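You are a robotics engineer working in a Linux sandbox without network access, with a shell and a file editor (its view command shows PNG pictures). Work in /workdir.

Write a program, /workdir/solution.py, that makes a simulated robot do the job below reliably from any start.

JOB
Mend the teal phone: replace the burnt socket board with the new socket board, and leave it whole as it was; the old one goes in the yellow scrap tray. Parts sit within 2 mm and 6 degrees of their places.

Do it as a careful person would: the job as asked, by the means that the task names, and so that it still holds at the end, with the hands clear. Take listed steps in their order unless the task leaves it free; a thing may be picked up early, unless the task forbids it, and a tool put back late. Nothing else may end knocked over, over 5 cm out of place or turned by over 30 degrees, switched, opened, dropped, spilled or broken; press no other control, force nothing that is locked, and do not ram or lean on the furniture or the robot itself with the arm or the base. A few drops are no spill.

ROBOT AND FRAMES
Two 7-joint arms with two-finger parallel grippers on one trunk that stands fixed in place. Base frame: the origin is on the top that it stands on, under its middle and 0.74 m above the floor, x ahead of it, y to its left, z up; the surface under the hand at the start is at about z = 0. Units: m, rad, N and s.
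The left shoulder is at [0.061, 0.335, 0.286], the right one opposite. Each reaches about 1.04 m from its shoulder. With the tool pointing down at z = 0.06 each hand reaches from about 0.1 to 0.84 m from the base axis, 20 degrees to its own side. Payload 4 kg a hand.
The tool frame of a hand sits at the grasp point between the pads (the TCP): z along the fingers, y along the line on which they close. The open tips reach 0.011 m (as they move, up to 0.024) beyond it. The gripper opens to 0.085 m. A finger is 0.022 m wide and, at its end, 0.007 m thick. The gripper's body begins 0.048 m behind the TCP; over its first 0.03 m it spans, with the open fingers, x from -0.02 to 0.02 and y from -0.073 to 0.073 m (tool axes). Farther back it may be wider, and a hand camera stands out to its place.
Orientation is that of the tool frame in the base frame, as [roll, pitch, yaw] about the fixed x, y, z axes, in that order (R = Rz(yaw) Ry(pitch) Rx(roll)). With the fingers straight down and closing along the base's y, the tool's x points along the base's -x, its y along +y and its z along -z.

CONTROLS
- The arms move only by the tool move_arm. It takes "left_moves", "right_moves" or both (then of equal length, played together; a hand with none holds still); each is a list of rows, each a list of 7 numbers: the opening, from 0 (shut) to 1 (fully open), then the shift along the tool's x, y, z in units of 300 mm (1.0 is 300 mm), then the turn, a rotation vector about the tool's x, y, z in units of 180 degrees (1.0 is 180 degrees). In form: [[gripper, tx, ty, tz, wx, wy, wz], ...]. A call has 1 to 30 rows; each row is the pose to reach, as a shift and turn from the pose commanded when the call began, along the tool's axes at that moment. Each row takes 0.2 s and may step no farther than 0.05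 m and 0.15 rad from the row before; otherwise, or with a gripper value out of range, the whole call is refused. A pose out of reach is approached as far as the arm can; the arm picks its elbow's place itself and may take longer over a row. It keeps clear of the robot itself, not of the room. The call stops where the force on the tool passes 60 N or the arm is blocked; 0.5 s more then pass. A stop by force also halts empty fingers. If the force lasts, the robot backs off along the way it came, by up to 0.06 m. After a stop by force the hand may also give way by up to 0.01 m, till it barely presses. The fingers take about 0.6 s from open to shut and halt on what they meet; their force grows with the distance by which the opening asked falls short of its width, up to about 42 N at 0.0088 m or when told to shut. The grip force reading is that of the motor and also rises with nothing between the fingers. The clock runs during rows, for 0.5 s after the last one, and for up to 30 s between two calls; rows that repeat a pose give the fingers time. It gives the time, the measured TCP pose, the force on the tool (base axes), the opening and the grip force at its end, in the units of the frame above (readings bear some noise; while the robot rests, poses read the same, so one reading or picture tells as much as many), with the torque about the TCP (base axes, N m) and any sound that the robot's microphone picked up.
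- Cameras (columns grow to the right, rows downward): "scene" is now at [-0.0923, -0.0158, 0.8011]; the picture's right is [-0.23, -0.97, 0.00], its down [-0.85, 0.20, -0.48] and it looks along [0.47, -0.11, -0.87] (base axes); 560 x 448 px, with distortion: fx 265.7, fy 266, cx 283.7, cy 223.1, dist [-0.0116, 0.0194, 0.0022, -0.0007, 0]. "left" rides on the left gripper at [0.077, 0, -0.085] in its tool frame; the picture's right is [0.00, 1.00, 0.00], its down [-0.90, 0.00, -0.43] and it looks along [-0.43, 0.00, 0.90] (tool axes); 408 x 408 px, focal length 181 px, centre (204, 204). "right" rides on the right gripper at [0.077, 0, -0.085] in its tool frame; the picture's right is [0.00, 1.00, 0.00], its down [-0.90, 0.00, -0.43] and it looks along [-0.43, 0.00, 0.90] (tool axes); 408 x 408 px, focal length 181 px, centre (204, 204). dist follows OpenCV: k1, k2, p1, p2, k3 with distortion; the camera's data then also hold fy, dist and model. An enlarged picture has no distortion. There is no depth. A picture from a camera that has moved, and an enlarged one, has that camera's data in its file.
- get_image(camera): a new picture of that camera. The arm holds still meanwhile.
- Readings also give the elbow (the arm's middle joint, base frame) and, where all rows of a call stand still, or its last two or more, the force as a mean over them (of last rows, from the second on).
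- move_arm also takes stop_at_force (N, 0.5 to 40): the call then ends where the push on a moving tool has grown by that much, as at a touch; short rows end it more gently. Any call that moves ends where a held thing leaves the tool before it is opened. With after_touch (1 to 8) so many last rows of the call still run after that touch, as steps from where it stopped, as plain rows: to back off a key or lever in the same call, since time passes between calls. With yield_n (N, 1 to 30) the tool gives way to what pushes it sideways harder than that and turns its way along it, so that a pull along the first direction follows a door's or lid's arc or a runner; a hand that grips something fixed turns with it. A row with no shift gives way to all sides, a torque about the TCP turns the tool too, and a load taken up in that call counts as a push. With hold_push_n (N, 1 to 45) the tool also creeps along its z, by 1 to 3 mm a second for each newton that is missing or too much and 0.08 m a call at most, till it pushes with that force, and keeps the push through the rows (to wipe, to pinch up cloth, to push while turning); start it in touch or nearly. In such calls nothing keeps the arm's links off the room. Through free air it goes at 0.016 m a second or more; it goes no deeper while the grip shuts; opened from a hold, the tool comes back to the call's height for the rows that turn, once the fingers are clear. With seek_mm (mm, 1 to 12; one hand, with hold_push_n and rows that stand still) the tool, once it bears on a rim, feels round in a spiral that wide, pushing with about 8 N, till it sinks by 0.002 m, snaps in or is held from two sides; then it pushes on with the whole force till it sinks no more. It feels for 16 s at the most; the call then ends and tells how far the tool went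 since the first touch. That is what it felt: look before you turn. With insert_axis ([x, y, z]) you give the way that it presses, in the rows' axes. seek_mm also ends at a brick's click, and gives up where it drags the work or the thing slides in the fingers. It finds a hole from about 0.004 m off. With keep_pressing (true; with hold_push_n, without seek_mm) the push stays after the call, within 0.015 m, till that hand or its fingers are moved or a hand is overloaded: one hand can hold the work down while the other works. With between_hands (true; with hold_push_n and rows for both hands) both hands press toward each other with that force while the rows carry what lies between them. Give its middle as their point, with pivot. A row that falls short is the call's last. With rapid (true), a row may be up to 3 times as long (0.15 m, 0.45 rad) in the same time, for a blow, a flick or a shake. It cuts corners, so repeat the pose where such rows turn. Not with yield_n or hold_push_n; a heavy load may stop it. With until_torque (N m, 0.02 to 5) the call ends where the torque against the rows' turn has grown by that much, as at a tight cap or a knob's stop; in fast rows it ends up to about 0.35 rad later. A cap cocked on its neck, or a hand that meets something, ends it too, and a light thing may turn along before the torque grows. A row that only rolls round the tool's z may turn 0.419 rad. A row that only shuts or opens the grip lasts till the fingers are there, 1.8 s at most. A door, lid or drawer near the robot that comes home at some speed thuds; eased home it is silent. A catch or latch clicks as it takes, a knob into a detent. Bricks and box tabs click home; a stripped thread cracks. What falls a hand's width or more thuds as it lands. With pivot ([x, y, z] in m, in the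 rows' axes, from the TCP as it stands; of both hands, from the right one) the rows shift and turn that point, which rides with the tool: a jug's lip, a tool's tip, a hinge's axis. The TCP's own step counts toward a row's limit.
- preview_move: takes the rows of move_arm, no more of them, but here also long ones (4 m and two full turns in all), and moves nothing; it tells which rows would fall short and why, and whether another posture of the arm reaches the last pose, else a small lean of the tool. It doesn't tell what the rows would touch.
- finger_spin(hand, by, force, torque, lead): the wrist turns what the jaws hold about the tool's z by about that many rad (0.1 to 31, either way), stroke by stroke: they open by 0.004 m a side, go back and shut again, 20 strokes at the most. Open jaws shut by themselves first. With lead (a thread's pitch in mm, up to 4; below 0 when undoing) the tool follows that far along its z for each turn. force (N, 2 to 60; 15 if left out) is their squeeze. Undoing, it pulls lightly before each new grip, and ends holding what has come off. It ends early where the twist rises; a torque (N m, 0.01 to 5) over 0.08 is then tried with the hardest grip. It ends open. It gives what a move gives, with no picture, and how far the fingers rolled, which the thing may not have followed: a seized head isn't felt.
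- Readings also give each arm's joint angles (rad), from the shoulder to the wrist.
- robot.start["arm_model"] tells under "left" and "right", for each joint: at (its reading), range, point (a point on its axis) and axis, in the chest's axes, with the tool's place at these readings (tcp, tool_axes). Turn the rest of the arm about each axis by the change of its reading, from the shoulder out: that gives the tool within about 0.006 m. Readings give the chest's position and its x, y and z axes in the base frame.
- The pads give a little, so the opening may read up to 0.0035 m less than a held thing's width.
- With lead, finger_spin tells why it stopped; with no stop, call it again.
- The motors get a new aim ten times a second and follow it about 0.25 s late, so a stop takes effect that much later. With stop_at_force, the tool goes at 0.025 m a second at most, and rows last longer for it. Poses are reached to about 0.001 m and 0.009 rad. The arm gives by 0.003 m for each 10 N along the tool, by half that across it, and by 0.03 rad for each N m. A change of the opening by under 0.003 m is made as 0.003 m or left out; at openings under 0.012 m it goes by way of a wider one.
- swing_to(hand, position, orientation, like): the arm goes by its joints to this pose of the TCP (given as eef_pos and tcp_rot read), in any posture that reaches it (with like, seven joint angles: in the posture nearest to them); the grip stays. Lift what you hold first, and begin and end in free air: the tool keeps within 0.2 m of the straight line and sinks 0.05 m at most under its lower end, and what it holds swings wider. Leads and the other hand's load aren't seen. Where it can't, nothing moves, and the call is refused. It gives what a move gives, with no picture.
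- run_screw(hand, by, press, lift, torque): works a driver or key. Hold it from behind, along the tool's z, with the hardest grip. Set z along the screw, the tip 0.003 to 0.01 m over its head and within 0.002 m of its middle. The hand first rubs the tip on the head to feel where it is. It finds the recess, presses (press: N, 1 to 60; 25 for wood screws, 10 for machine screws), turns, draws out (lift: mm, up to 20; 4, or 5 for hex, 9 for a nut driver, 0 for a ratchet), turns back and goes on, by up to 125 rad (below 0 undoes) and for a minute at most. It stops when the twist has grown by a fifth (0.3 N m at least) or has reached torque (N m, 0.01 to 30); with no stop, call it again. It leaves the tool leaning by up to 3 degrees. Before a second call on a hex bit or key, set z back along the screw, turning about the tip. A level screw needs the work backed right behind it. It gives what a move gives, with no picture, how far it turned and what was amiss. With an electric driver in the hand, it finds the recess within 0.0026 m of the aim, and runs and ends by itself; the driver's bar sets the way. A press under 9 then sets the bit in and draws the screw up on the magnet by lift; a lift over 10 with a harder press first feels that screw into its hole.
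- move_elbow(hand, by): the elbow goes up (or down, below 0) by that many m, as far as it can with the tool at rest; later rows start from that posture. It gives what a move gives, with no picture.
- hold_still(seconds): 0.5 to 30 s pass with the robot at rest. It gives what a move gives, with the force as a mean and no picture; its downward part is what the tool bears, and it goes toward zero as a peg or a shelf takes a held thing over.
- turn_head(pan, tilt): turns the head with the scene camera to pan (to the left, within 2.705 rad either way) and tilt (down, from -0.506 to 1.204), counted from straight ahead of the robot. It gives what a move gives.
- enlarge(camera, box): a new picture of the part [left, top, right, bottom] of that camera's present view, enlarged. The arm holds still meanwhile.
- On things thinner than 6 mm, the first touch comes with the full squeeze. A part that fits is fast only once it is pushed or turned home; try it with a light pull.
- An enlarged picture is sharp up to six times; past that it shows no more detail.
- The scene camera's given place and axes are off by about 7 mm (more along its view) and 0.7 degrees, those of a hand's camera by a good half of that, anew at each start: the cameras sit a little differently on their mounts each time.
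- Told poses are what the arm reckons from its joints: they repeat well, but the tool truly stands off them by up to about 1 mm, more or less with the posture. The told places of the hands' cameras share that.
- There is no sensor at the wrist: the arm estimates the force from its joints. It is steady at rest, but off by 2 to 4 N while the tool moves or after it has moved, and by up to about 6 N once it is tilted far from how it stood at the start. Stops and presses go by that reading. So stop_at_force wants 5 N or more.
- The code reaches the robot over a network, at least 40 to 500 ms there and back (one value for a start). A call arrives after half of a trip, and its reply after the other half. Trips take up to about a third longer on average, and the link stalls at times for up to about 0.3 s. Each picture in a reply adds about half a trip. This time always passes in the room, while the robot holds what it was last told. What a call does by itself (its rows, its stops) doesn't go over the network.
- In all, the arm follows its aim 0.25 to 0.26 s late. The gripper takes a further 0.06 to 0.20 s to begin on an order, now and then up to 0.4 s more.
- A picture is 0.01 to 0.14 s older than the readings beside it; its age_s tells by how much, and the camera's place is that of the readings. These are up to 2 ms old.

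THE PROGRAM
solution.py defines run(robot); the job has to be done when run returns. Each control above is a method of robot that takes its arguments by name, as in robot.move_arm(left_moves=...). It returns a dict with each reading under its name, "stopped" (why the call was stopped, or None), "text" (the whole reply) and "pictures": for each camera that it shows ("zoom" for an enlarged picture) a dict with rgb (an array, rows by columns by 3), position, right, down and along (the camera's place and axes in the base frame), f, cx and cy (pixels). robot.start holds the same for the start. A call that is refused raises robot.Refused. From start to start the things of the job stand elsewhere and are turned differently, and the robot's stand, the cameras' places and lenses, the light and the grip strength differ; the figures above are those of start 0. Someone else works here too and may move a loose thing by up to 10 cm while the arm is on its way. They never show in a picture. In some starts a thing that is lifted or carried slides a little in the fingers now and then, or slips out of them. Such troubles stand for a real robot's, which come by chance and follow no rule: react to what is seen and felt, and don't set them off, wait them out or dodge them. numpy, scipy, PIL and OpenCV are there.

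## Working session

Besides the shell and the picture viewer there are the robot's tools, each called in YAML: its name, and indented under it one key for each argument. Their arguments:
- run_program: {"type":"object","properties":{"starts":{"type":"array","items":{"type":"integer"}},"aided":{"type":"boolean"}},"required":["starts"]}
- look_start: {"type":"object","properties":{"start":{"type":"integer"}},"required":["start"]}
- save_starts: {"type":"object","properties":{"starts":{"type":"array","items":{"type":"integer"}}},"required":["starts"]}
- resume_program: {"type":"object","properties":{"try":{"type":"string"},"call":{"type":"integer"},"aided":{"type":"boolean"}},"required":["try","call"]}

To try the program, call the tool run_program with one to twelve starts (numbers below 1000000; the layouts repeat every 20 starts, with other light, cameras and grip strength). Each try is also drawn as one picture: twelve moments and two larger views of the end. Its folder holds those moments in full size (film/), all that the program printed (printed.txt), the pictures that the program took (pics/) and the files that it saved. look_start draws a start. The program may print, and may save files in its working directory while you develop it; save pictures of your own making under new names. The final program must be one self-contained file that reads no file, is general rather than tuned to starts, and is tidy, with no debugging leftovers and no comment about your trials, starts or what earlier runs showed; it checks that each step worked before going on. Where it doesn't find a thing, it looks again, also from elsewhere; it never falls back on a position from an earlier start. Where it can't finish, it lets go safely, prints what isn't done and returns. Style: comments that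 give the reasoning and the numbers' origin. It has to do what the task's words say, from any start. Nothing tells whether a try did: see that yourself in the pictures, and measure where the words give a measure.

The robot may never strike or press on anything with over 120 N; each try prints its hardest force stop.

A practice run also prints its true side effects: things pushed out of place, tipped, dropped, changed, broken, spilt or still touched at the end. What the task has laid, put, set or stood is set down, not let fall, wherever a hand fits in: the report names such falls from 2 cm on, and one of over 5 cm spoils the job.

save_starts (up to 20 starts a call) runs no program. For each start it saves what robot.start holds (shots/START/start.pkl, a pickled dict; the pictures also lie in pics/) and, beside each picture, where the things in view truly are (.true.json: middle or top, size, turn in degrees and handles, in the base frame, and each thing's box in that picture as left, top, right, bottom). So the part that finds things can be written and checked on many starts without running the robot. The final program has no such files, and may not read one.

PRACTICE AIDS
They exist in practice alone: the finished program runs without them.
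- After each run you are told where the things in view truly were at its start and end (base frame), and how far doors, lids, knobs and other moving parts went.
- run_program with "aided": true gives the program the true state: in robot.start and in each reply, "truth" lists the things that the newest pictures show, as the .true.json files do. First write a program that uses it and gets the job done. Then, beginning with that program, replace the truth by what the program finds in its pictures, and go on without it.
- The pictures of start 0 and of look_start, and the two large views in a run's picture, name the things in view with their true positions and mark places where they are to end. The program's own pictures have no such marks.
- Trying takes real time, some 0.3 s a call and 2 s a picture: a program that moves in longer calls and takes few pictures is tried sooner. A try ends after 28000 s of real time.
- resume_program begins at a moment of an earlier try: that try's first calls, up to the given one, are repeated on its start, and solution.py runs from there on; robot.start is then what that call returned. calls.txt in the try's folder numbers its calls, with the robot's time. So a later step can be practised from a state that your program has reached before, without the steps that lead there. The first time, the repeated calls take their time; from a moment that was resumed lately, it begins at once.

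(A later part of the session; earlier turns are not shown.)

```bash
cd /workdir; sed -n 430,860p dev/sol.py
```

```text
    def __init__(self, view):
        self.corner = BENCH - BENCH_HALF
        size = np.round(2 * BENCH_HALF / self.CELL)
        colour = cv2.blur(view.from_above(view.rgb, self.corner, size, 0.0, self.CELL), (2, 2)) / MAT
        # Shade changes the mat's brightness, but its hue by less than a tenth.
        light = colour.mean(2)
        bare = (np.ptp(colour, axis=2) < 0.14 * light) & (light > 0.45) & (light < 1.6)
        self.covered = 1 - cv2.medianBlur(bare.astype(np.uint8), 5)
        # Whatever is seen to cover the mat counts as tall till it is known to be low.
        seen = cv2.erode(np.uint8(light > 0), np.ones((7, 7), np.uint8))
        self.tall = self.covered & seen
        # Things up to 0.14 m wide stand on the mat; the leaflet, which shows
        # pictures of the same things, is wider and stays outside.
        disk = cv2.getStructuringElement(cv2.MORPH_ELLIPSE, (71, 71))
        padded = np.pad(1 - self.covered, 40)
        self.extent = cv2.morphologyEx(padded, cv2.MORPH_CLOSE, disk)[40:-40, 40:-40] > 0

    def spans(self, x, y):
        return self.extent[tuple(np.clip(np.round((v - low) / self.CELL).astype(int), 0, n - 1)
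                                 for v, low, n in zip((x, y), self.corner, self.extent.shape))]

    def paint(self, image, corners, value):
        fill(image, ((corners[:, :2] - self.corner) / self.CELL)[:, ::-1], value)

    def in_the_way(self, image, beyond, bodies, yaw):
        """The places at which one of the bodies, turned by yaw, meets the image's marks.

        beyond tells whether all outside the image counts as marked.
        """
        n = int(max(np.linalg.norm(body[:, :2], axis=1).max() for body in bodies) / self.CELL) + 1
        stencil = np.zeros((2 * n + 1, 2 * n + 1), np.uint8)
        for body in bodies:
            fill(stencil, n + carry(flat(0, 0, 0, yaw), body)[:, 1::-1] / self.CELL, 1)
        return cv2.dilate(image, stencil, borderValue=int(beyond))

    def free_spot(self, bodies, yaws, near, room, sides, taken):
        """A level pose close to near with bare mat under the bodies, or None.

        A gripper has space there, with room metres to spare if they are to be had,
        and the arms on these sides reach it. taken holds more bodies to keep off.
        """
        covered = self.covered.copy()
        for corners in taken:
            self.paint(covered, corners, 1)
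        x, y = self.corner[:, None, None] + self.CELL * np.indices(covered.shape)
        too_close = np.zeros_like(covered)
        for side in sides:
            too_close |= np.hypot(x - SHOULDERS[side][0], y - SHOULDERS[side][1]) < TOO_CLOSE
        best = -1.0, None
        for yaw in yaws:
            blocked = (too_close | self.in_the_way(covered, True, bodies, yaw)
                       | self.in_the_way(self.tall, False, GRIPPER, yaw))
            spare = cv2.distanceTransform(1 - blocked, cv2.DIST_L2, 3) * self.CELL
            # A millimetre to spare is worth 20 mm of way, or 15 degrees of turn.
            merit = np.minimum(spare, room) - 0.05 * np.hypot(x - near[0], y - near[1]) - 0.004 * abs(yaw)
            merit[blocked > 0] = -1
            cell = np.unravel_index(merit.argmax(), merit.shape)
            if merit[cell] > best[0]:
                best = merit[cell], flat(x[cell], y[cell], 0, yaw)
        return best[1]


class Thing:
    """Something to be found by its shape; size is in mm along its x, y and z.

    faces holds the shapes that it may show, the usual one first.
    """

    def __init__(self, name, faces, size):
        self.name, self.faces, self.face = name, faces, faces[0]
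        self.size = np.multiply(size, MM)
        self.radius = np.hypot(*self.size[:2]) / 2
        self.pose = None

    def corners(self, T, margin=0.0):
        x, y = self.size[:2] / 2 + margin
        return carry(T, list(itertools.product((-x, x), (-y, y), (-self.size[2], 0))))

    def yaws(self, about=0.0, span=np.pi):
        """Steps that move its ends by 2.5 mm, which the search tolerates."""
        n = int(np.ceil(span * self.radius / (2.5 * MM)))
        return about + np.linspace(-span, span, 2 * n + 1)


class Part(Thing):
    """A part of the phone, gripped across its y.

    seat is its x and z in the phone, grip the x at which the fingers take it and
    the depth of their tips under its top, gap the room on either side of it
    between the open fingers, and thumb the x at which to press it till it snaps;
    all in mm.
    """

    def __init__(self, name, faces, size, seat, grip, gap, thumb=None):
        super().__init__(name, faces, size)
        self.width = self.size[1]
        self.opening = self.width + 2 * gap * MM
        self.seat = flat(seat[0] * MM, 0, seat[1] * MM)
        self.grip = flat(grip[0] * MM, 0, tip_reach(self.width) - grip[1] * MM) @ DOWN
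        self.thumb = None if thumb is None else flat(thumb * MM, 0, tip_reach(0)) @ DOWN
        # Whether it has been put into its seat, and pressed home if it snaps.
        self.fitted = False
        # Whether it has fallen since it was last seen, so that its pose is a rough guess.
        self.fallen = False

    def footprint(self, hold):
        """The part and the open fingertips, in a level frame at the TCP."""
        y = self.opening / 2 / MM + 8
        return [self.corners(DOWN @ hold), block((-12, 12), (-y, y))]


# ---------------------------------------------------------------- moving

FULL_OPENING = 0.085
# At this TCP height a carried part clears the phone by 7 mm or more, and has
# less than 5 cm to fall if it slips.
CARRY_HEIGHT = 0.066
EMPTY_HEIGHT = 0.075
# At this one the fingertips also clear the power bank's parts, which stand 86 mm high.
SAFE_HEIGHT = 0.12


class Hand:
    """One arm: at is where its TCP is, aim where it was last sent.

    held is the part in the fingers, hold its pose in the tool's frame, and
    gripped the width at which the fingers met it.
    """

    def __init__(self, robot, side):
        self.robot, self.side = robot, side
        self.read(robot.start)
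        self.aim, self.opening = self.at, FULL_OPENING
        self.held = self.hold = self.gripped = None

    def read(self, reply):
        self.at = pose(reply[self.side + "_eef_pos"],
                       Rotation.from_euler("xyz", reply[self.side + "_tcp_rot"]).as_rotvec())
        self.width = reply[self.side + "_grip_width"]
        self.force = np.array(reply[self.side + "_force"])
        self.heard = " ".join(l for l in reply["text"].splitlines() if l.startswith("heard"))

    def move(self, target, step=0.04, **guard):
        """Goes straight to target, step metres a row; tells whether it ran to the end."""
        way = inverse(self.aim) @ target
        shift, turn = way[:3, 3], turn_of(way)
        # A row may turn by 0.15 rad, and a call may have 30 rows.
        n = max(1, int(np.ceil(max(np.linalg.norm(shift) / step, np.linalg.norm(turn) / 0.12))))
        share = min(1.0, 30 / n)
        rows = [[self.opening / FULL_OPENING, *(shift * k / n / 0.3).tolist(),
                 *(turn * k / n / np.pi).tolist()] for k in range(1, min(n, 30) + 1)]
        reply = self.robot.move_arm(**{self.side + "_moves": rows}, **guard)
        before = self.at[:3, 3]
        self.read(reply)
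        ended = not (reply["stopped"] or "out of reach" in reply["text"])
        self.aim = self.aim @ pose(shift * share, turn * share) if ended else self.at
        if abs(self.force[2]) < 6:
            # In free air the tool stands off its aim by friction, which is new with each
            # move, and by what the aim was misjudged at a stop; so it is heeded in part.
            off = inverse(self.aim) @ self.at
            self.aim = self.aim @ pose(0.4 * off[:3, 3], 0.4 * turn_of(off))
        # Empty fingers close by the 12 mm that they were told to squeeze.
        if self.held and self.width < self.gripped - 5 * MM:
            part, self.held = self.held, None
            part.fallen = True
            # They take half a second to tell, in which the hand goes on by some 4 cm.
            back = np.clip(before - self.at[:3, 3], -0.03, 0.03)
            part.pose = at_height(levelled(pose(back) @ self.at @ self.hold), part.size[2])
            raise Setback(f"the {part.name} slipped out of the fingers")
        return ended and (share == 1.0 or self.move(target, step, **guard))

    def fingers(self, opening):
        self.opening = opening
        self.move(self.aim)

    def shift(self, by, step=0.04, **guard):
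        return self.move(pose(by) @ self.aim, step, **guard)

    def travel(self, target, opening=None):
        """Goes up clear of the phone and across to target; from on high it comes down last."""
        clear = CARRY_HEIGHT if self.held else EMPTY_HEIGHT
        if self.at[2, 3] < clear - 2 * MM:
            self.shift((0, 0, clear - self.at[2, 3]), 0.01)
        if opening is not None:
            self.opening = opening
        if target[2, 3] < SAFE_HEIGHT - 0.01 < self.at[2, 3]:
            self.move(at_height(target, SAFE_HEIGHT))
            self.move(target, 0.01, stop_at_force=10)
        else:
            self.move(target, 0.025 if self.held else 0.04)
        if not within(self.at, target, 5 * MM, 3 * DEG):
            raise Setback("the arm didn't get to its place")

    def lower(self, z, step, force):
        """Goes down to z, or till it touches; tells how far above z it ends.

        The force reading wanders by a few newtons, so a stop counts as a touch
        only once the hand gets no farther.
        """
        for _ in range(3):
            before = self.at[2, 3]
            if self.shift((0, 0, z - before), step, stop_at_force=force):
                break
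            if self.at[2, 3] < z + 1.5 * MM or self.at[2, 3] > before - 1.0 * MM:
                break
        return self.at[2, 3] - z

    def squeeze(self, width):
        """Shuts the fingers on something this wide; tells whether they met it."""
        # 12 mm under its width gives the hardest grip.
        self.fingers(width - 12 * MM)
        self.gripped = self.width
        return abs(self.width - width) < 3 * MM

    def set_down(self, floor):
        """Lowers the held part onto a surface at this height; tells whether it got there."""
        tips = carry(self.at, [(x, 0, tip_reach(self.width)) for x in (-0.006, 0.006)])
        lowest = min(self.held.corners(self.at @ self.hold)[:, 2].min(), tips[:, 2].min())
        touch = self.at[2, 3] - (lowest - floor)
        self.lower(touch + 5 * MM, 0.01, 9)
        return self.lower(touch - 2 * MM, 1.5 * MM, 6) < 7 * MM

    def let_go(self):
        part, self.held = self.held, None
        part.pose = levelled(self.at @ self.hold)
        self.fingers(part.opening)

    def swing(self, target, posture):
        """Goes to target in about this posture if there is a way, and else in the one it has."""
        try:
            self.read(self.robot.swing_to(
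                hand=self.side, position=target[:3, 3].tolist(), like=posture,
                orientation=Rotation.from_matrix(target[:3, :3]).as_euler("xyz").tolist()))
            self.aim = target
        except self.robot.Refused:
            self.move(target)


# ---------------------------------------------------------------- the job

PHONE_TOP, PARTS_BOARD, TRAY_RIM, TRAY_FLOOR = 0.035, 0.013, 0.022, 0.004
# The rim of the open body lies this far under the phone's top, and stops the fingertips.
BODY_RIM = 5 * MM
# What a loose part may lie on: the mat or tray, the parts board or holder, the phone.
SUPPORTS = np.array([0.001, 0.011, 0.029])
# Places to look from; the first one shows the whole working stretch of the bench.
LOOKOUTS = [(0.29, -0.06), (0.22, 0.0), (0.32, -0.2), (0.3, 0.1)]
LOOKOUT_HEIGHT = 0.27
# Turned by more than this, the hand camera would swing toward the leaflet.
MOST_YAW = 100 * DEG
YAWS = np.arange(-90, 91, 15) * DEG
GOOD_FIT = 0.7
# Poses above the leaflets, which are 0.265 m high.
RIGHT_READY, LEFT_READY = flat(0.33, -0.15, 0.35) @ DOWN, flat(0.33, 0.15, 0.35) @ DOWN
LEFT_ASIDE = flat(0.35, 0.4, 0.35) @ DOWN
# The right hand offers a part here; by the arm model, both arms then keep their
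# elbows clear of the bench and every joint 0.4 rad from its limits.
OFFER = flat(0.32, -0.28, 0.33, -85 * DEG) @ pose(turn=(0, 110 * DEG, 0)) @ DOWN


def facing(yaw):
    """This yaw of the tool, or the opposite one if that is the one it can take."""
    return wrap(yaw) if abs(wrap(yaw)) < MOST_YAW else wrap(yaw + np.pi)


class Job:
    def __init__(self, robot):
        self.robot = robot
        self.hand, self.left = Hand(robot, "right"), Hand(robot, "left")
        self.whole = robot.start["pictures"]["right"]
        self.mount = inverse(self.hand.at) @ told_camera(self.whole)
        self.correction, self.gain = np.eye(4), np.ones(3)
        self.overview = self.mat = self.phone = None
        # The back is taken above the body, which is as wide. The loudspeaker is
        # taken short of the battery, and it and the boards down to the body's rim.
        self.back = Part("phone back", [BACK], (124, 58, 8), (0, 0), (0, 6), 7, thumb=0)
        self.speaker = Part("loudspeaker", [SPEAKER, SPEAKER_UNDERSIDE], (30, 46, 6),
                            (-42, -2), (1.5, 4), 4, thumb=5)
        self.burnt = Part("burnt board", [BURNT_BOARD, BURNT_UNDERSIDE, BOARD_ON_YELLOW], (14, 40, 3),
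                          (-51, -3), (0, 3), 4)
        self.new = Part("new board", [NEW_BOARD, NEW_UNDERSIDE], (14, 40, 3), (-51, -3), (0, 3.4), 4)
        self.tray = Thing("scrap tray", [TRAY], (90, 110, 22))

    # ------------------------------------------------------------ looking

    def picture(self, box=None):
        if box is None:
            return self.robot.get_image(camera="right")["pictures"]["right"]
        return self.robot.enlarge(camera="right", box=[int(v) for v in box])["pictures"]["zoom"]

    def box_around(self, point, half):
        """The square of the hand camera's picture that spans half metres around point."""
        size = self.whole["rgb"].shape[0]
        local = carry(inverse(self.hand.at @ self.mount @ self.correction), point)
        scale = self.whole["f"] / local[2]
        # Past six times, an enlargement shows no more.
        reach = round(np.clip(half * scale, size / 12, size / 2))
        u, v = np.clip(np.round(size / 2 + scale * local[:2]), reach, size - reach)
        return u - reach, v - reach, u + reach, v + reach

    def look(self, box=None):
        picture = self.picture(box)
        view = View(picture, told_camera(picture) @ self.correction, self.gain)
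        y, z = self.hand.width / 2, tip_reach(self.hand.width)
        section = [(y, z), (y + 0.007, z), (y + 0.03, z - 0.015), (y + 0.04, z - 0.06), (y, z - 0.06)]
        for side in (-1, 1):
            view = view.without(carry(self.hand.at, [(x, side * a, b) for x in (-0.0115, 0.0115)
                                                     for a, b in section]))
        return view

    def sight(self, view, face):
        """The view and shape by which to find a face."""
        if face is SPEAKER_UNDERSIDE:
            # It is as black as the holder, whose edges would be taken for its own.
            view = view.without(carry(self.phone, np.vstack([PLATE * (1.02, 1.03, 1), CRADLE])))
        return view, face

    def overlook(self, x, y):
        """The whole view from a lookout, and its two enlarged halves."""
        self.hand.travel(flat(x, y, LOOKOUT_HEIGHT) @ DOWN, FULL_OPENING)
        size = self.whole["rgb"].shape[0]
        # Beyond the upper 56 % of the picture lie only the gripper and the leaflet.
        part = round(0.56 * size)
        return [self.look()] + [self.look((left, 0, left + part, part)) for left in (0, size - part)]

    def scan(self, views, thing, heights, ruled_out=()):
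        """Where the thing seems to be in the views from a lookout, or None."""
        mat = Mat(views[0])

        def allowed(x, y):
            mask = mat.spans(x, y)
            for T in ruled_out:
                mask = mask & (np.hypot(x - T[0, 3], y - T[1, 3]) > 0.025)
            return mask

        cell = max(1.2 * MM, thing.radius / 45)
        score, T = max((search(*self.sight(view, face), (*BENCH, z), BENCH_HALF, thing.yaws(), cell, allowed)
                        for view in (views[:1] if thing.radius > 0.04 else views[1:])
                        for face in thing.faces for z in heights), key=lambda found: found[0])
        return T if score > 0.4 else None

    def recognise(self, part, near, again=True):
        """Looks for the part around a place, whichever way up and however tilted; or None."""
        self.hand.travel(in_reach(flat(*near[:2, 3], SAFE_HEIGHT) @ DOWN), FULL_OPENING)
        view = self.look(self.box_around(near[:3, 3], part.radius + 0.06))
        best = 0.0, None, part.face
        for face, z in itertools.product(part.faces, part.size[2] + SUPPORTS):
            sight = self.sight(view, face)
            score, rough = search(*sight, (*near[:2, 3], z), 0.055, part.yaws(), max(MM, part.radius / 45))
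            if score < 0.3:
                continue
            for tilt in [(0, 0, 0), (0.3, 0, 0), (-0.3, 0, 0), (0, 0.3, 0), (0, -0.3, 0)]:
                T, share = fit([sight], rough @ pose(turn=tilt), (5, 5, 5, 12, 12, 8),
                               (4, 3, 2, 1.5, 1, 0.8, 0.6))
                # An underside is a bare outline, which the top face has as well.
                merit = share + 0.2 * (face is part.faces[0])
                if share > GOOD_FIT and merit > best[0]:
                    best = merit, T, face
        _, T, part.face = best
        if T is not None and np.linalg.norm(T[:2, 3] - near[:2, 3]) > 0.035 and again:
            # At the rim of the view, its true face may have been cut off.
            return self.recognise(part, T, again=False)
        return T

    def guesses(self, part):
        """Yields where the part may be: where it was, around there, then anywhere."""
        if part.pose is not None:
            if not part.fallen:
                yield part.pose
            yield self.recognise(part, part.pose)
        # From afar the two boards look alike.
        ruled_out = [self.burnt.pose] if part is self.new else []
        for lookout in LOOKOUTS:
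            views = self.overlook(*lookout)
            for _ in range(2):
                place = self.scan(views, part, part.size[2] + SUPPORTS, ruled_out)
                if place is None:
                    break
                yield self.recognise(part, place)
                ruled_out.append(place)

    def spot(self, part, guess):
        """Looks from 30 mm above the grip. Sets the part's pose and gives the view, or None."""
        height = max((guess @ part.grip)[2, 3] + 0.03, EMPTY_HEIGHT)
        self.hand.travel(in_reach(flat(*guess[:2, 3], height, facing(yaw_of(guess))) @ DOWN), part.opening)
        view = self.look(self.box_around(guess[:3, 3], part.radius + 0.018))
        sight = self.sight(view, part.face)
        _, rough = search(*sight, guess[:3, 3], 0.012, part.yaws(yaw_of(guess), 10 * DEG), 0.7 * MM)
        T, share = max((fit([sight], start, (3, 3, 3, 5, 5, 4)) for start in (guess, rough)),
                       key=lambda found: found[1])
        if share < GOOD_FIT:
            return None
        part.pose, part.fallen = T, False
        if part is not self.back and self.in_seat(part, 5 * MM, 5 * MM, 10 * DEG):
            self.check_phone(view)
        return view

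    def find(self, part):
        """Ends above the part, with its pose fresh from the view that it gives."""
        for guess in self.guesses(part):
            view = None if guess is None else self.spot(part, guess)
            if view is not None:
                return view
        raise Setback(f"the {part.name} isn't to be seen")

    def find_tray(self):
        for lookout in LOOKOUTS:
            self.tray.pose = self.scan(self.overlook(*lookout), self.tray, [TRAY_RIM])
            if self.tray.pose is not None:
                return
        raise Stuck("the scrap tray isn't to be seen")

    def check_phone(self, view):
        """Takes the open phone's pose anew, since the arm's own reckoning drifts by up to 1 mm."""
        T, share = fit([(view, OPEN_PHONE)], self.phone, (1, 1, 0.5, 0.02, 0.02, 0.3))
        if share > GOOD_FIT:
            self.phone = levelled(T)

    def settle(self, part, view):
        """Makes the part's pose exact where it lies level, and on a support of known height.

        One picture tells a small part's height only to a millimetre or so.
        """
        if tilt_of(part.pose) > 4 * DEG:
            return
        heights = self.phone[2, 3] - PHONE_TOP + part.size[2] + np.array([0.0, PARTS_BOARD])
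        if self.in_seat(part, 4 * MM, 4 * MM, 8 * DEG):
            heights = np.array([(self.phone @ part.seat)[2, 3]])
        z = heights[abs(heights - part.pose[2, 3]).argmin()]
        part.pose = levelled(part.pose)
        if abs(z - part.pose[2, 3]) < 2 * MM:
```

```bash
cd /workdir; sed -n 860,1250p dev/sol.py; cat dev/hook.py dev/e_drop.py dev/e_flip.py dev/ev.sh
```

```text
        if abs(z - part.pose[2, 3]) < 2 * MM:
            part.pose, _ = fit([self.sight(view, part.face)], at_height(part.pose, z),
                               (2, 2, 0.2, 0.05, 0.05, 2))

    # ------------------------------------------------------------ how a part lies

    def in_seat(self, part, aside, above, angle):
        off = inverse(self.phone @ part.seat) @ part.pose
        return (part.face is part.faces[0] and np.linalg.norm(off[:2, 3]) < aside
                and off[2, 3] < above and np.linalg.norm(turn_of(off)) < angle)

    def is_home(self, part):
        return part.fitted and self.in_seat(part, 1.5 * MM, 1.4 * MM, 4 * DEG)

    def on_holder(self, part):
        return overlap(part.corners(part.pose), carry(self.phone, PLATE))

    def on_mat(self, part):
        return (part.pose[2, 3] < part.size[2] + 3.5 * MM and tilt_of(part.pose) < 5 * DEG
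                and not self.on_holder(part))

    def in_tray(self, part):
        return part.face is BOARD_ON_YELLOW and part.pose[2, 3] < TRAY_RIM - 8 * MM

    # ------------------------------------------------------------ getting ready

    def get_ready(self):
        """Gives the arms roomy postures, moves the left one aside and balances the colours."""
        for hand in (self.left, self.hand):
            # The hands start just above a leaflet, which leans away from them.
            hand.shift((-0.03, 0, 0.35 - hand.at[2, 3]))
        # With the elbows up and out, no joint comes near its limit over the bench.
        self.left.swing(LEFT_READY, [-0.6, 0.3, -1.5, 1.66, 0.3, 1.47, 2.2])
        self.left.move(LEFT_ASIDE)
        self.hand.swing(RIGHT_READY, [-0.6, 0.38, -1.6, 1.66, 0.38, 1.5, 2.1])
        self.hand.travel(flat(*LOOKOUTS[0], LOOKOUT_HEIGHT) @ DOWN, FULL_OPENING)
        rgb = self.picture()["rgb"]
        # The mat fills most of the picture's upper middle, so it is the median there.
        height, width = rgb.shape[:2]
        self.gain = MAT / np.median(rgb[:height * 2 // 5, width // 6:-width // 6], (0, 1))

    def map_bench(self):
        """Maps the mat, and notes where the phone, the tray and the new board roughly are."""
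        heights = {self.back: PHONE_TOP, self.tray: TRAY_RIM, self.new: PARTS_BOARD + 3 * MM}
        for lookout in LOOKOUTS:
            views = self.overlook(*lookout)
            self.overview = self.overview or views[0]
            for thing, z in heights.items():
                if thing.pose is None:
                    thing.pose = self.scan(views, thing, [z])
            if all(thing.pose is not None for thing in heights):
                break
        if self.back.pose is None:
            raise Stuck("the teal phone isn't to be seen")
        self.draw_map()

    def draw_map(self):
        self.mat = Mat(self.overview)
        # The margins take in the holder and the parts board, and the lookout's slant.
        for thing, margin in ((self.back, 0.04), (self.tray, 0.025), (self.new, 0.045)):
            if thing.pose is not None:
                self.mat.paint(self.mat.tall, thing.corners(thing.pose, margin), 0)

    def calibrate(self):
        """Measures how the camera truly sits, from the fingers' outline against bare mat."""
        # The camera looks ahead at a slant, so the mat behind the pads lies farther on.
        backdrop, tried = block((-12, 95), (-42, 42)), []
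        for _ in range(3):
            spot = self.mat.free_spot([backdrop], YAWS, BENCH, 0.015, ["right"], tried)
            if spot is None:
                break
            self.hand.travel(at_height(spot, EMPTY_HEIGHT) @ DOWN, 0.058)
            self.hand.lower(0.05, 0.01, 10)
            pairs = []
            for opening in (0.058, 0.04, 0.024):
                self.hand.fingers(opening)
                picture = self.picture(self.box_around(self.hand.at[:3, 3], opening / 2 + 0.022))
                pads = finger_pads(self.hand.width).moved(inverse(told_camera(picture)) @ self.hand.at)
                pairs.append((View(picture, np.eye(4), self.gain), pads))
            # The camera's told place is off by about 4 mm and 0.4 degrees.
            T, share = fit(pairs, np.eye(4), (4, 4, 4, 0.4, 0.4, 0.4), (10, 8, 5, 3, 1.5, 0.8, 0.6))
            if share > GOOD_FIT:
                self.correction = inverse(T)
                self.overview.camera = self.overview.camera @ self.correction
                self.draw_map()
                return
            tried.append(carry(spot, backdrop / 4))
        raise Stuck("the fingers can't be made out in the hand camera")

    def find_phone(self):
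        self.find(self.back)
        self.phone = levelled(self.back.pose)
        self.speaker.pose, self.burnt.pose = (self.phone @ p.seat for p in (self.speaker, self.burnt))

    # ------------------------------------------------------------ a part that lies badly

    def free_spot(self, part, bodies, yaws, near, room, sides=(), tried=()):
        """A spot on the mat that keeps off the other things of the job, as they now lie."""
        others = [thing.corners(thing.pose, 3 * MM)
                  for thing in (self.back, self.speaker, self.burnt, self.new, self.tray)
                  if thing is not part and thing.pose is not None]
        return self.mat.free_spot(bodies, yaws, near, room, sides,
                                  [carry(self.phone, PLATE), *others, *tried])

    def wipe(self, part, start, way, floor=0.0):
        """Puts the fingertips down at start and draws them along way, to push or drag the part.

        The pads grip a level part better than the mat does.
        """
        hand = self.hand
        across = np.ptp(part.corners(part.pose)[:, :2] @ (way[1], -way[0])) / np.linalg.norm(way)
        opening = 0.04 if across > 0.09 else 0.0
        # The fingers' narrow sides lead, and so does the camera if it can.
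        yaw = facing(np.arctan2(-way[1], -way[0]))
        self.hand.travel(in_reach(flat(*start, EMPTY_HEIGHT, yaw) @ DOWN), opening)
        if hand.lower(floor + tip_reach(opening) - 2 * MM, 2 * MM, 6) > 0.7 * MM:
            # The arm's give makes this a push of 5 N.
            hand.shift((0, 0, -1.5 * MM))
        hand.shift((*way, 0), 3 * MM, stop_at_force=20)
        part.pose = at_height(levelled(pose((*way / 2, 0)) @ part.pose), part.size[2])

    def wipe_off_holder(self, part):
        """Wipes outward over the holder's plate, as close to the phone as the fingers fit."""
        x, y, _ = carry(inverse(self.phone), part.pose[:3, 3])
        corners = carry(inverse(self.phone), part.corners(part.pose))
        out, floor = np.array([0, np.sign(y), 0]), 0.0
        if abs(y) < 0.025:
            out, start = np.array([np.sign(x), 0, 0]), (np.sign(x) * 0.091, y, 0)
        elif corners[:, 2].max() > 0:
            # It leans on the phone: first pass just over the battery, from behind its edge.
            start, floor = (x, np.sign(y) * 0.005, 0), self.phone[2, 3] + 1.5 * MM
        else:
            start = (x, np.sign(y) * 0.043, 0)
        way = self.phone[:3, :3] @ out * (0.04 if floor else 0.02)
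        self.wipe(part, carry(self.phone, start)[:2], way[:2], floor)

    def lay_right(self, part):
        """Moves a part that lies where the fingers can't take it; tells whether it did."""
        x, y, z = carry(inverse(self.phone), part.pose[:3, 3])
        middle = part.pose[:2, 3]
        if abs(x) < 0.077 and abs(y) < 0.029 and z > -0.012:
            return False
        if self.on_holder(part):
            self.wipe_off_holder(part)
            return True
        if tilt_of(part.pose) > 7 * DEG:
            downhill = part.pose[:2, 2] / np.linalg.norm(part.pose[:2, 2])
            uphill = ((middle - part.corners(part.pose)[:, :2]) @ downhill).max()
            self.wipe(part, middle - downhill * (uphill + 5 * MM), downhill * 0.02)
            return True
        if self.on_mat(part):
            # It is dragged only if the fingers don't fit around it, but then with room to spare.
            tight, roomy = (self.free_spot(part, part.footprint(inverse(part.grip)),
                                           [facing(yaw_of(part.pose))], middle, room)
                            for room in (2 * MM, 6 * MM))
            if tight is not None and np.linalg.norm(tight[:2, 3] - middle) > 2.5 * MM:
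                way = roomy[:2, 3] - middle
                self.wipe(part, middle, way * min(1, 0.05 / np.linalg.norm(way)))
                return True
        return False

    # ------------------------------------------------------------ handling

    def pick(self, part):
        hand = self.hand
        tool = part.pose @ part.grip
        tool = in_reach(tool @ pose(turn=(0, 0, facing(yaw_of(tool)) - yaw_of(tool))))
        if not hand.move(raised(tool, 7 * MM), 0.01, stop_at_force=10):
            raise Setback(f"the fingers didn't get down to the {part.name}")
        hand.move(raised(tool, 4 * MM), 2 * MM, stop_at_force=8)
        if hand.lower(tool[2, 3], 2 * MM, 7) > 1.5 * MM:
            raise Setback(f"the fingers met something above the {part.name}")
        if not hand.squeeze(part.width):
            raise Setback(f"the fingers missed the {part.name}")
        hand.hold = inverse(hand.at) @ part.pose
        self.check_grip(part)
        hand.held, part.fitted = part, False
        # The arm gives by 3 mm for 10 N, so 12 mm is a pull of up to 40 N on the catches.
        hand.shift((0, 0, 12 * MM), 1.5 * MM)

    def check_grip(self, part):
        """Measures how the part lies in the fingers; gives the view of what is around it."""
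        hand = self.hand
        expected = hand.at @ hand.hold
        view = self.look(self.box_around(expected[:3, 3] - (0, 0, 4 * MM), part.radius + 0.018))
        _, rough = search(view, part.face, expected[:3, 3], 0.012, [yaw_of(expected)], 0.7 * MM)
        # Flat pads fix y, roll and yaw; the part can only slide in x and z, and pitch.
        T, share = max((fit([(view, part.face)], start, (3, 1, 0.6, 1, 2, 1))
                        for start in (expected, rough)), key=lambda found: found[1])
        if share < GOOD_FIT:
            raise Setback(f"the {part.name} isn't to be made out in the fingers")
        hand.hold = inverse(hand.at) @ T
        return view.without(part.corners(T))

    def park(self, part):
        """Lays the held part level on bare mat."""
        hand = self.left if self.left.held else self.hand
        tool = inverse(hand.hold)
        tool = flat(0, 0, 0, -yaw_of(tool)) @ tool
        tool[:3, 3] = 0, 0, CARRY_HEIGHT
        bodies, tried = part.footprint(DOWN @ tool @ hand.hold), []
        # A part held end for end is laid crosswise, so that it can be taken the other way round.
        yaws = YAWS if abs(yaw_of(tool @ hand.hold)) < MOST_YAW else YAWS[[0, -1]]
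        for _ in range(4):
            spot = self.free_spot(part, bodies, yaws, hand.at[:2, 3], 0.02, {hand.side, "right"}, tried)
            if spot is None:
                break
            hand.travel(spot @ tool)
            if hand.set_down(0.0):
                hand.let_go()
                return
            tried.append(carry(spot, bodies[0]))
        raise Setback(f"no place on the mat took the {part.name}")

    def over_tray(self):
        """The tool's pose over the tray's middle: closing along its length, or fit to lean."""
        x, y = self.tray.pose[:2, 3]
        away = np.array([x, y]) - SHOULDERS["right"]
        yaw = wrap(yaw_of(self.tray.pose), np.pi)
        if np.linalg.norm(away) < TOO_CLOSE:
            yaw = np.arctan2(away[1], away[0])
        return in_reach(flat(x, y, CARRY_HEIGHT, yaw) @ DOWN)

    def scrap(self, part):
        """Sets the held board down in the tray, which may have been moved meanwhile."""
        tray = self.tray
        for _ in range(4):
            self.hand.travel(self.over_tray())
            score, seen = search(self.look(), TRAY, tray.pose[:3, 3], 0.13, tray.yaws(), 1.5 * MM)
            if score < 0.4:
                tray.pose = None
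                raise Setback("the scrap tray has gone from its place")
            moved, tray.pose = np.linalg.norm(seen[:2, 3] - tray.pose[:2, 3]), seen
            if moved < 0.01 and self.hand.set_down(TRAY_FLOOR):
                self.hand.let_go()
                part.face = BOARD_ON_YELLOW
                return
        raise Setback("the burnt board didn't get down into the tray")

    def check_square(self, part):
        """A part goes into its seat only if it is held about as planned."""
        off = part.grip @ self.hand.hold
        if (abs(off[0, 3]) > max(4 * MM, part.size[0] / 8) or abs(off[2, 3]) > 3.5 * MM
                or np.linalg.norm(turn_of(off)) > 7 * DEG):
            raise Setback(f"the {part.name} sits askew in the fingers")

    def insert(self, part):
        """Lowers the held part into its seat and lets go of it."""
        hand = self.hand
        self.check_square(part)
        self.hand.travel(at_height(self.phone @ part.seat @ part.grip, CARRY_HEIGHT))
        # The pins take a board that is up to 1.2 mm off, so the retries step by 0.9 mm.
        for nudge in [(0, 0), (0, 0), (0.9, 0), (-0.9, 0), (0, 0.9), (0, -0.9)]:
            hand.move(raised(self.phone @ part.seat @ part.grip, 9 * MM), 0.01, stop_at_force=10)
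            view = self.check_grip(part)
            self.check_square(part)
            if part is not self.back:
                self.check_phone(view)
            lies = levelled(DOWN @ hand.hold)
            tool = self.phone @ part.seat @ flat(*np.multiply(nudge, MM), 0) @ inverse(lies) @ DOWN
            # The board's pins stand 3.7 mm high, so it is lined up just above them.
            hand.move(raised(tool, 5 * MM), 2 * MM, stop_at_force=8)
            hand.move(at_height(tool, hand.aim[2, 3] - 1 * MM), 2 * MM, stop_at_force=8)
            hand.lower(tool[2, 3] - 1.5 * MM, 1.2 * MM, 6)
            # Catches hold a part 1.2 mm up; on a rim or on the pins' points it stays 3 mm up.
            tips = hand.at[2, 3] - tip_reach(hand.width)
            if (hand.at[2, 3] - tool[2, 3] < (2.2 if part.thumb is not None else 1.5) * MM
                    or part is self.new and tips < self.phone[2, 3] - BODY_RIM + 0.8 * MM):
                hand.let_go()
                return
        raise Setback(f"the {part.name} doesn't go into its seat")

    def press_home(self, part):
        """Presses with the shut fingertips, since in the grip the part would slide first."""
        hand = self.hand
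        if self.spot(part, part.pose) is None or not self.in_seat(part, 1.5 * MM, 2.6 * MM, 4 * DEG):
            raise Setback(f"the {part.name} doesn't lie in its seat")
        touch = self.phone @ part.seat @ part.thumb
        self.hand.travel(at_height(touch, EMPTY_HEIGHT))
        hand.fingers(0.0)
        hand.move(raised(touch, 4 * MM), 0.01, stop_at_force=10)
        # The arm gives by 3 mm for 10 N; such catches take 45 N at the most.
        for depth in (3, 5.5, 8, 10.5, 13):
            hand.move(raised(touch, -depth * MM), 1.5 * MM)
            if "snap" in hand.heard:
                hand.move(raised(touch, 10 * MM), 0.005)
                return
        hand.move(raised(touch, 10 * MM), 0.005)
        raise Setback(f"the {part.name} didn't snap home")

    def fit_in(self, part):
        self.insert(part)
        if part.thumb is not None:
            self.press_home(part)
        part.fitted = True

    def turn_over(self, part):
        """Passes the held part to the left hand, which takes its other side and lays it down."""
        right, left = self.hand, self.left
        right.travel(RIGHT_READY)
        right.move(OFFER)
        # The hands point at each other and close crosswise. Each arm may be 1 mm
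        # off, so the left fingertips go 3 mm past the part.
        width = part.size[0]
        tool = right.at @ pose(right.hold[:3, 3] + (0, 0, tip_reach(width) - 3 * MM),
                               np.array([1, -1, 0]) * np.pi / np.sqrt(2))
        clear = tool @ pose((0, 0, -0.08))
        left.travel(clear, width + 14 * MM)
        try:
            left.move(tool @ pose((0, 0, -0.015)), 0.02)
            left.move(tool, 3 * MM, stop_at_force=12)
            if left.squeeze(width):
                upright = right.at @ right.hold @ pose((0, 0, -part.size[2]), (0, np.pi, 0))
                right.let_go()
                left.held, left.hold, part.face = part, inverse(left.at) @ upright, part.faces[0]
            else:
                left.fingers(width + 14 * MM)
            left.move(clear, 0.02)
            left.move(LEFT_READY)
            self.withdraw(left)
        finally:
            left.move(LEFT_READY)
            left.move(LEFT_ASIDE)
            right.move(RIGHT_READY)
        self.withdraw(right)

    def withdraw(self, hand):
        """Frees the hand without dropping anything, and lifts it clear."""
        try:
            if hand.held:
                self.park(hand.held)
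        except Setback:
            pass
        if hand.held:
            part, hand.held = hand.held, None
            hand.lower(0.02, 2 * MM, 6)
            part.pose = levelled(hand.at @ hand.hold)
        if hand.at[2, 3] < CARRY_HEIGHT - 5 * MM:
            hand.fingers(min(max(hand.opening, hand.width + 6 * MM), FULL_OPENING))
        hand.shift((0, 0, max(EMPTY_HEIGHT - hand.at[2, 3], 0)), 0.01)

    def bring(self, part, put, is_there):
        """Takes the part from wherever it is and puts it away, till it is seen to be there."""
        wipes = 0
        for _ in range(20):
            try:
                if part is self.burnt and self.tray.pose is None:
                    self.find_tray()
                view = self.find(part)
                if is_there(part):
                    return
                self.settle(part, view)
                if wipes < 5 and self.lay_right(part):
                    wipes += 1
                    continue
                wipes = 0
                self.pick(part)
                if put == self.fit_in and part.face is not part.faces[0]:
                    self.turn_over(part)
                else:
                    put(part)
            except Setback as setback:
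                print(f"Trying again: {setback}.")
                self.withdraw(self.hand)
        raise Stuck(f"the {part.name} couldn't be brought to its place")


def run(robot):
    job = Job(robot)
    steps = [("get the arms ready", job.get_ready),
             ("map the bench", job.map_bench),
             ("measure the hand camera", job.calibrate),
             ("find the phone", job.find_phone),
             ("take the back off", lambda: job.bring(job.back, job.park, job.on_mat)),
             ("take the loudspeaker out", lambda: job.bring(job.speaker, job.park, job.on_mat)),
             ("put the burnt board in the tray", lambda: job.bring(job.burnt, job.scrap, job.in_tray)),
             ("set the new board on its pins", lambda: job.bring(job.new, job.fit_in, job.is_home)),
             ("snap the loudspeaker in", lambda: job.bring(job.speaker, job.fit_in, job.is_home)),
             ("snap the back on", lambda: job.bring(job.back, job.fit_in, job.is_home))]
    try:
        while steps:
            steps[0][1]()
            steps.pop(0)
        print("The phone is mended.")
    except (Setback, Stuck, robot.Refused) as trouble:
        print(f"Stopped: {trouble}. Not done: {'; '.join(name for name, _ in steps)}.")
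        job.withdraw(job.hand)
    job.hand.shift((0, 0, max(0.18 - job.hand.at[2, 3], 0)))


# ======== DEV HOOK
import pickle as _pk, time as _time, sys as _sys
np.set_printoptions(precision=2, suppress=True, linewidth=220)
_LOG = open('log.txt', 'w')
def _log(*a): print(*a, file=_LOG, flush=True)
def _six(T): return np.r_[T[:3, 3] / MM, turn_of(T) / DEG]
def _who(n=2):
    f = _sys._getframe(n); names = []
    while f and len(names) < 3:
        if f.f_code.co_name not in ('move', 'shift', '<genexpr>', '<listcomp>', '<lambda>', 'w', 'picture', 'look'): names.append(f.f_code.co_name)
        f = f.f_back
    return '<'.join(names)
class _Robot:
    def __init__(s, r): s._r = r; s.start = r.start; s.Refused = r.Refused; s.n = 0; s.pics = []
    def __getattr__(s, name):
        fn = getattr(s._r, name)
        def w(**k):
            r = fn(**k); s.n += 1
            extra = [l[:170] for l in r['text'].split('\n') if 'reach' in l or not l.startswith(('left', 'right', 'chest', 'head pan', 'time'))]
            if name in ('move_arm', 'swing_to'):
                sd = 'left' if 'left_moves' in k or k.get('hand') == 'left' else 'right'
                if name == 'swing_to' or sd == 'left': extra = [sd, r[sd + '_joint angles'], r[sd + '_elbow']] + extra
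                R = Rotation.from_euler('xyz', r[sd + '_tcp_rot']).as_matrix() @ DOWN[:3, :3]
                _log(s.n, 't%.0f' % r['time'], _who(), np.array(r[sd + '_eef_pos']) * 1000, np.degrees(Rotation.from_matrix(R).as_rotvec()).round(1), 'F', np.array(r[sd + '_force']), 'w%.1f' % (r[sd + '_grip_width'] * 1000), 'g%.0f' % r[sd + '_gripper_force'], *extra)
            else:
                _log(s.n, 'PIC', _who(), k.get('box'))
                for t in r.get('truth', []):
                    if 'centre' in t and any(w in t['name'] for w in ('socket', 'phone', 'speaker', 'tray')): _log('      truth', t['name'], t['centre'], t['yaw'], t['tilt'])
            return r
        return w
_fit = fit
def fit(pairs, start, spread, *a):
    T, q = _fit(pairs, start, spread, *a)
    if 'recognise' not in _who(): _log('    fit', _who(), 'q%.2f' % q, _six(T), 'd', _six(inverse(start) @ T))
    return T, q
_search = search
def search(*a):
    s, T = _search(*a); _log('    search', _who(), '%.2f' % s, _six(T)); return s, T
_look = Job.look
_PICS = []
def look(self, box=None):
    v = _look(self, box)
    _PICS.append(dict(n=self.robot.n, who=_who(), rgb=np.clip(v.rgb, 0, 255).astype(np.uint8), clear=v.clear > 0, camera=v.camera, f=v.f, centre=v.centre, at=self.hand.at, width=self.hand.width, phone=self.phone))
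    return v
Job.look = look
_grip = Job.check_grip
def check_grip(self, part):
    try: return _grip(self, part)
    finally: _log('    hold off nominal', _six(part.grip @ self.hand.hold))
Job.check_grip = check_grip
_withdraw = Job.withdraw
def withdraw(self, hand):
    _log('!!!!', _sys.exc_info()[1] or 'TURN OVER'); _withdraw(self, hand)
Job.withdraw = withdraw
_recognise = Job.recognise
def recognise(self, part, near, **k):
    T = _recognise(self, part, near, **k); _log('    RECOG', part.name, part.faces.index(part.face), None if T is None else _six(T)); return T
Job.recognise = recognise
_wipe = Job.wipe
def wipe(self, part, start, way, floor=0.0):
    _log('!!!! WIPE', part.name, _six(part.pose), 'start', np.array(start) / MM, 'way', way / MM, floor); _wipe(self, part, start, way, floor)
Job.wipe = wipe
_init = Job.__init__
_JOBS = []
def __init__(self, robot):
    _init(self, robot); _JOBS.append(self)
Job.__init__ = __init__
_run = run
def run(robot):
    try: _run(_Robot(robot))
    finally: _dump()
def _dump():
    _pk.dump(_PICS, open('views.pkl', 'wb')); j = _JOBS[0]
    _pk.dump(dict(correction=j.correction, gain=j.gain, mount=j.mount, phone=j.phone, mat=j.mat and vars(j.mat)), open('state.pkl', 'wb'))

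# ==== experiment: lets go of the carried part at a random row, once per carry
_RNG = []
_plan = dict(rows=None)
_bring = Job.bring
def bring(self, part, put, is_there):
    if not _RNG: _RNG.append(np.random.default_rng(int(abs(self.whole['position'][0] * 1e7)) % 100003 + SEED))
    _plan['rows'] = _RNG[0].uniform(0.005, 0.13 if part is not self.new else 0.19) if _RNG[0].random() < CHANCE.get(part.name, 0) else None
    _log('==== BRING', part.name, put.__name__, _plan)
    _bring(self, part, put, is_there)
Job.bring = bring
_getattr = _Robot.__getattr__
def _ga(s, name):
    w = _getattr(s, name)
    if name != 'move_arm': return w
    def mv(**k):
        j = _JOBS[0] if _JOBS else None
        if j and j.hand.held and 'right_moves' in k and _plan['rows'] is not None:
            rows = k['right_moves']; d = np.linalg.norm(rows[-1][1:4]) * 0.3
            if d > _plan['rows']:
                n = max(1, int(np.ceil(len(rows) * _plan['rows'] / d))); f = _plan['rows'] / d * len(rows) / n
                rows = [[r[0], *(np.array(r[1:]) * f).tolist()] for r in rows[:n]]
                _plan['rows'] = None
                w(**{**k, 'right_moves': rows})
                w(right_moves=[[(j.hand.gripped + 0.004) / 0.085, 0, 0, 0, 0, 0, 0]] * 2)
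                r = w(right_moves=[[rows[0][0], 0, 0, 0, 0, 0, 0]]); r['stopped'] = 'emulated'
                t = [t for t in s._r.get_image(camera='right')['truth'] if 'centre' in t and j.hand.held.name.split()[0] in t['name']]
                _log('==== DROP', j.hand.held.name, 'at', j.hand.at[:3, 3].round(3), np.array(r['right_eef_pos']) * 1000, [(x['centre'], x['yaw'], x['tilt']) for x in t])
                return r
            _plan['rows'] -= d
        return w(**k)
    return mv
_Robot.__getattr__ = _ga
SEED = 0
CHANCE = {'phone back': 1, 'loudspeaker': 1, 'burnt board': 1, 'new board': 1}

# ==== experiment: turn a part upside down once, before it is fitted
_bring = Job.bring
def bring(self, part, put, is_there):
    if put == self.fit_in and part is not self.back:
        view = self.find(part); self.settle(part, view); self.pick(part); self.turn_over(part)
        _log('==== FLIPPED', part.name)
    _bring(self, part, put, is_there)
Job.bring = bring
#!/bin/bash
# ev.sh run [from-pattern] : events
grep -n '!!!!\|====\|RECOG' runs/$1/log.txt | grep -v BRING | sed 's/np.float64//g; s/  */ /g' | cut -c1-${W:-150}
```

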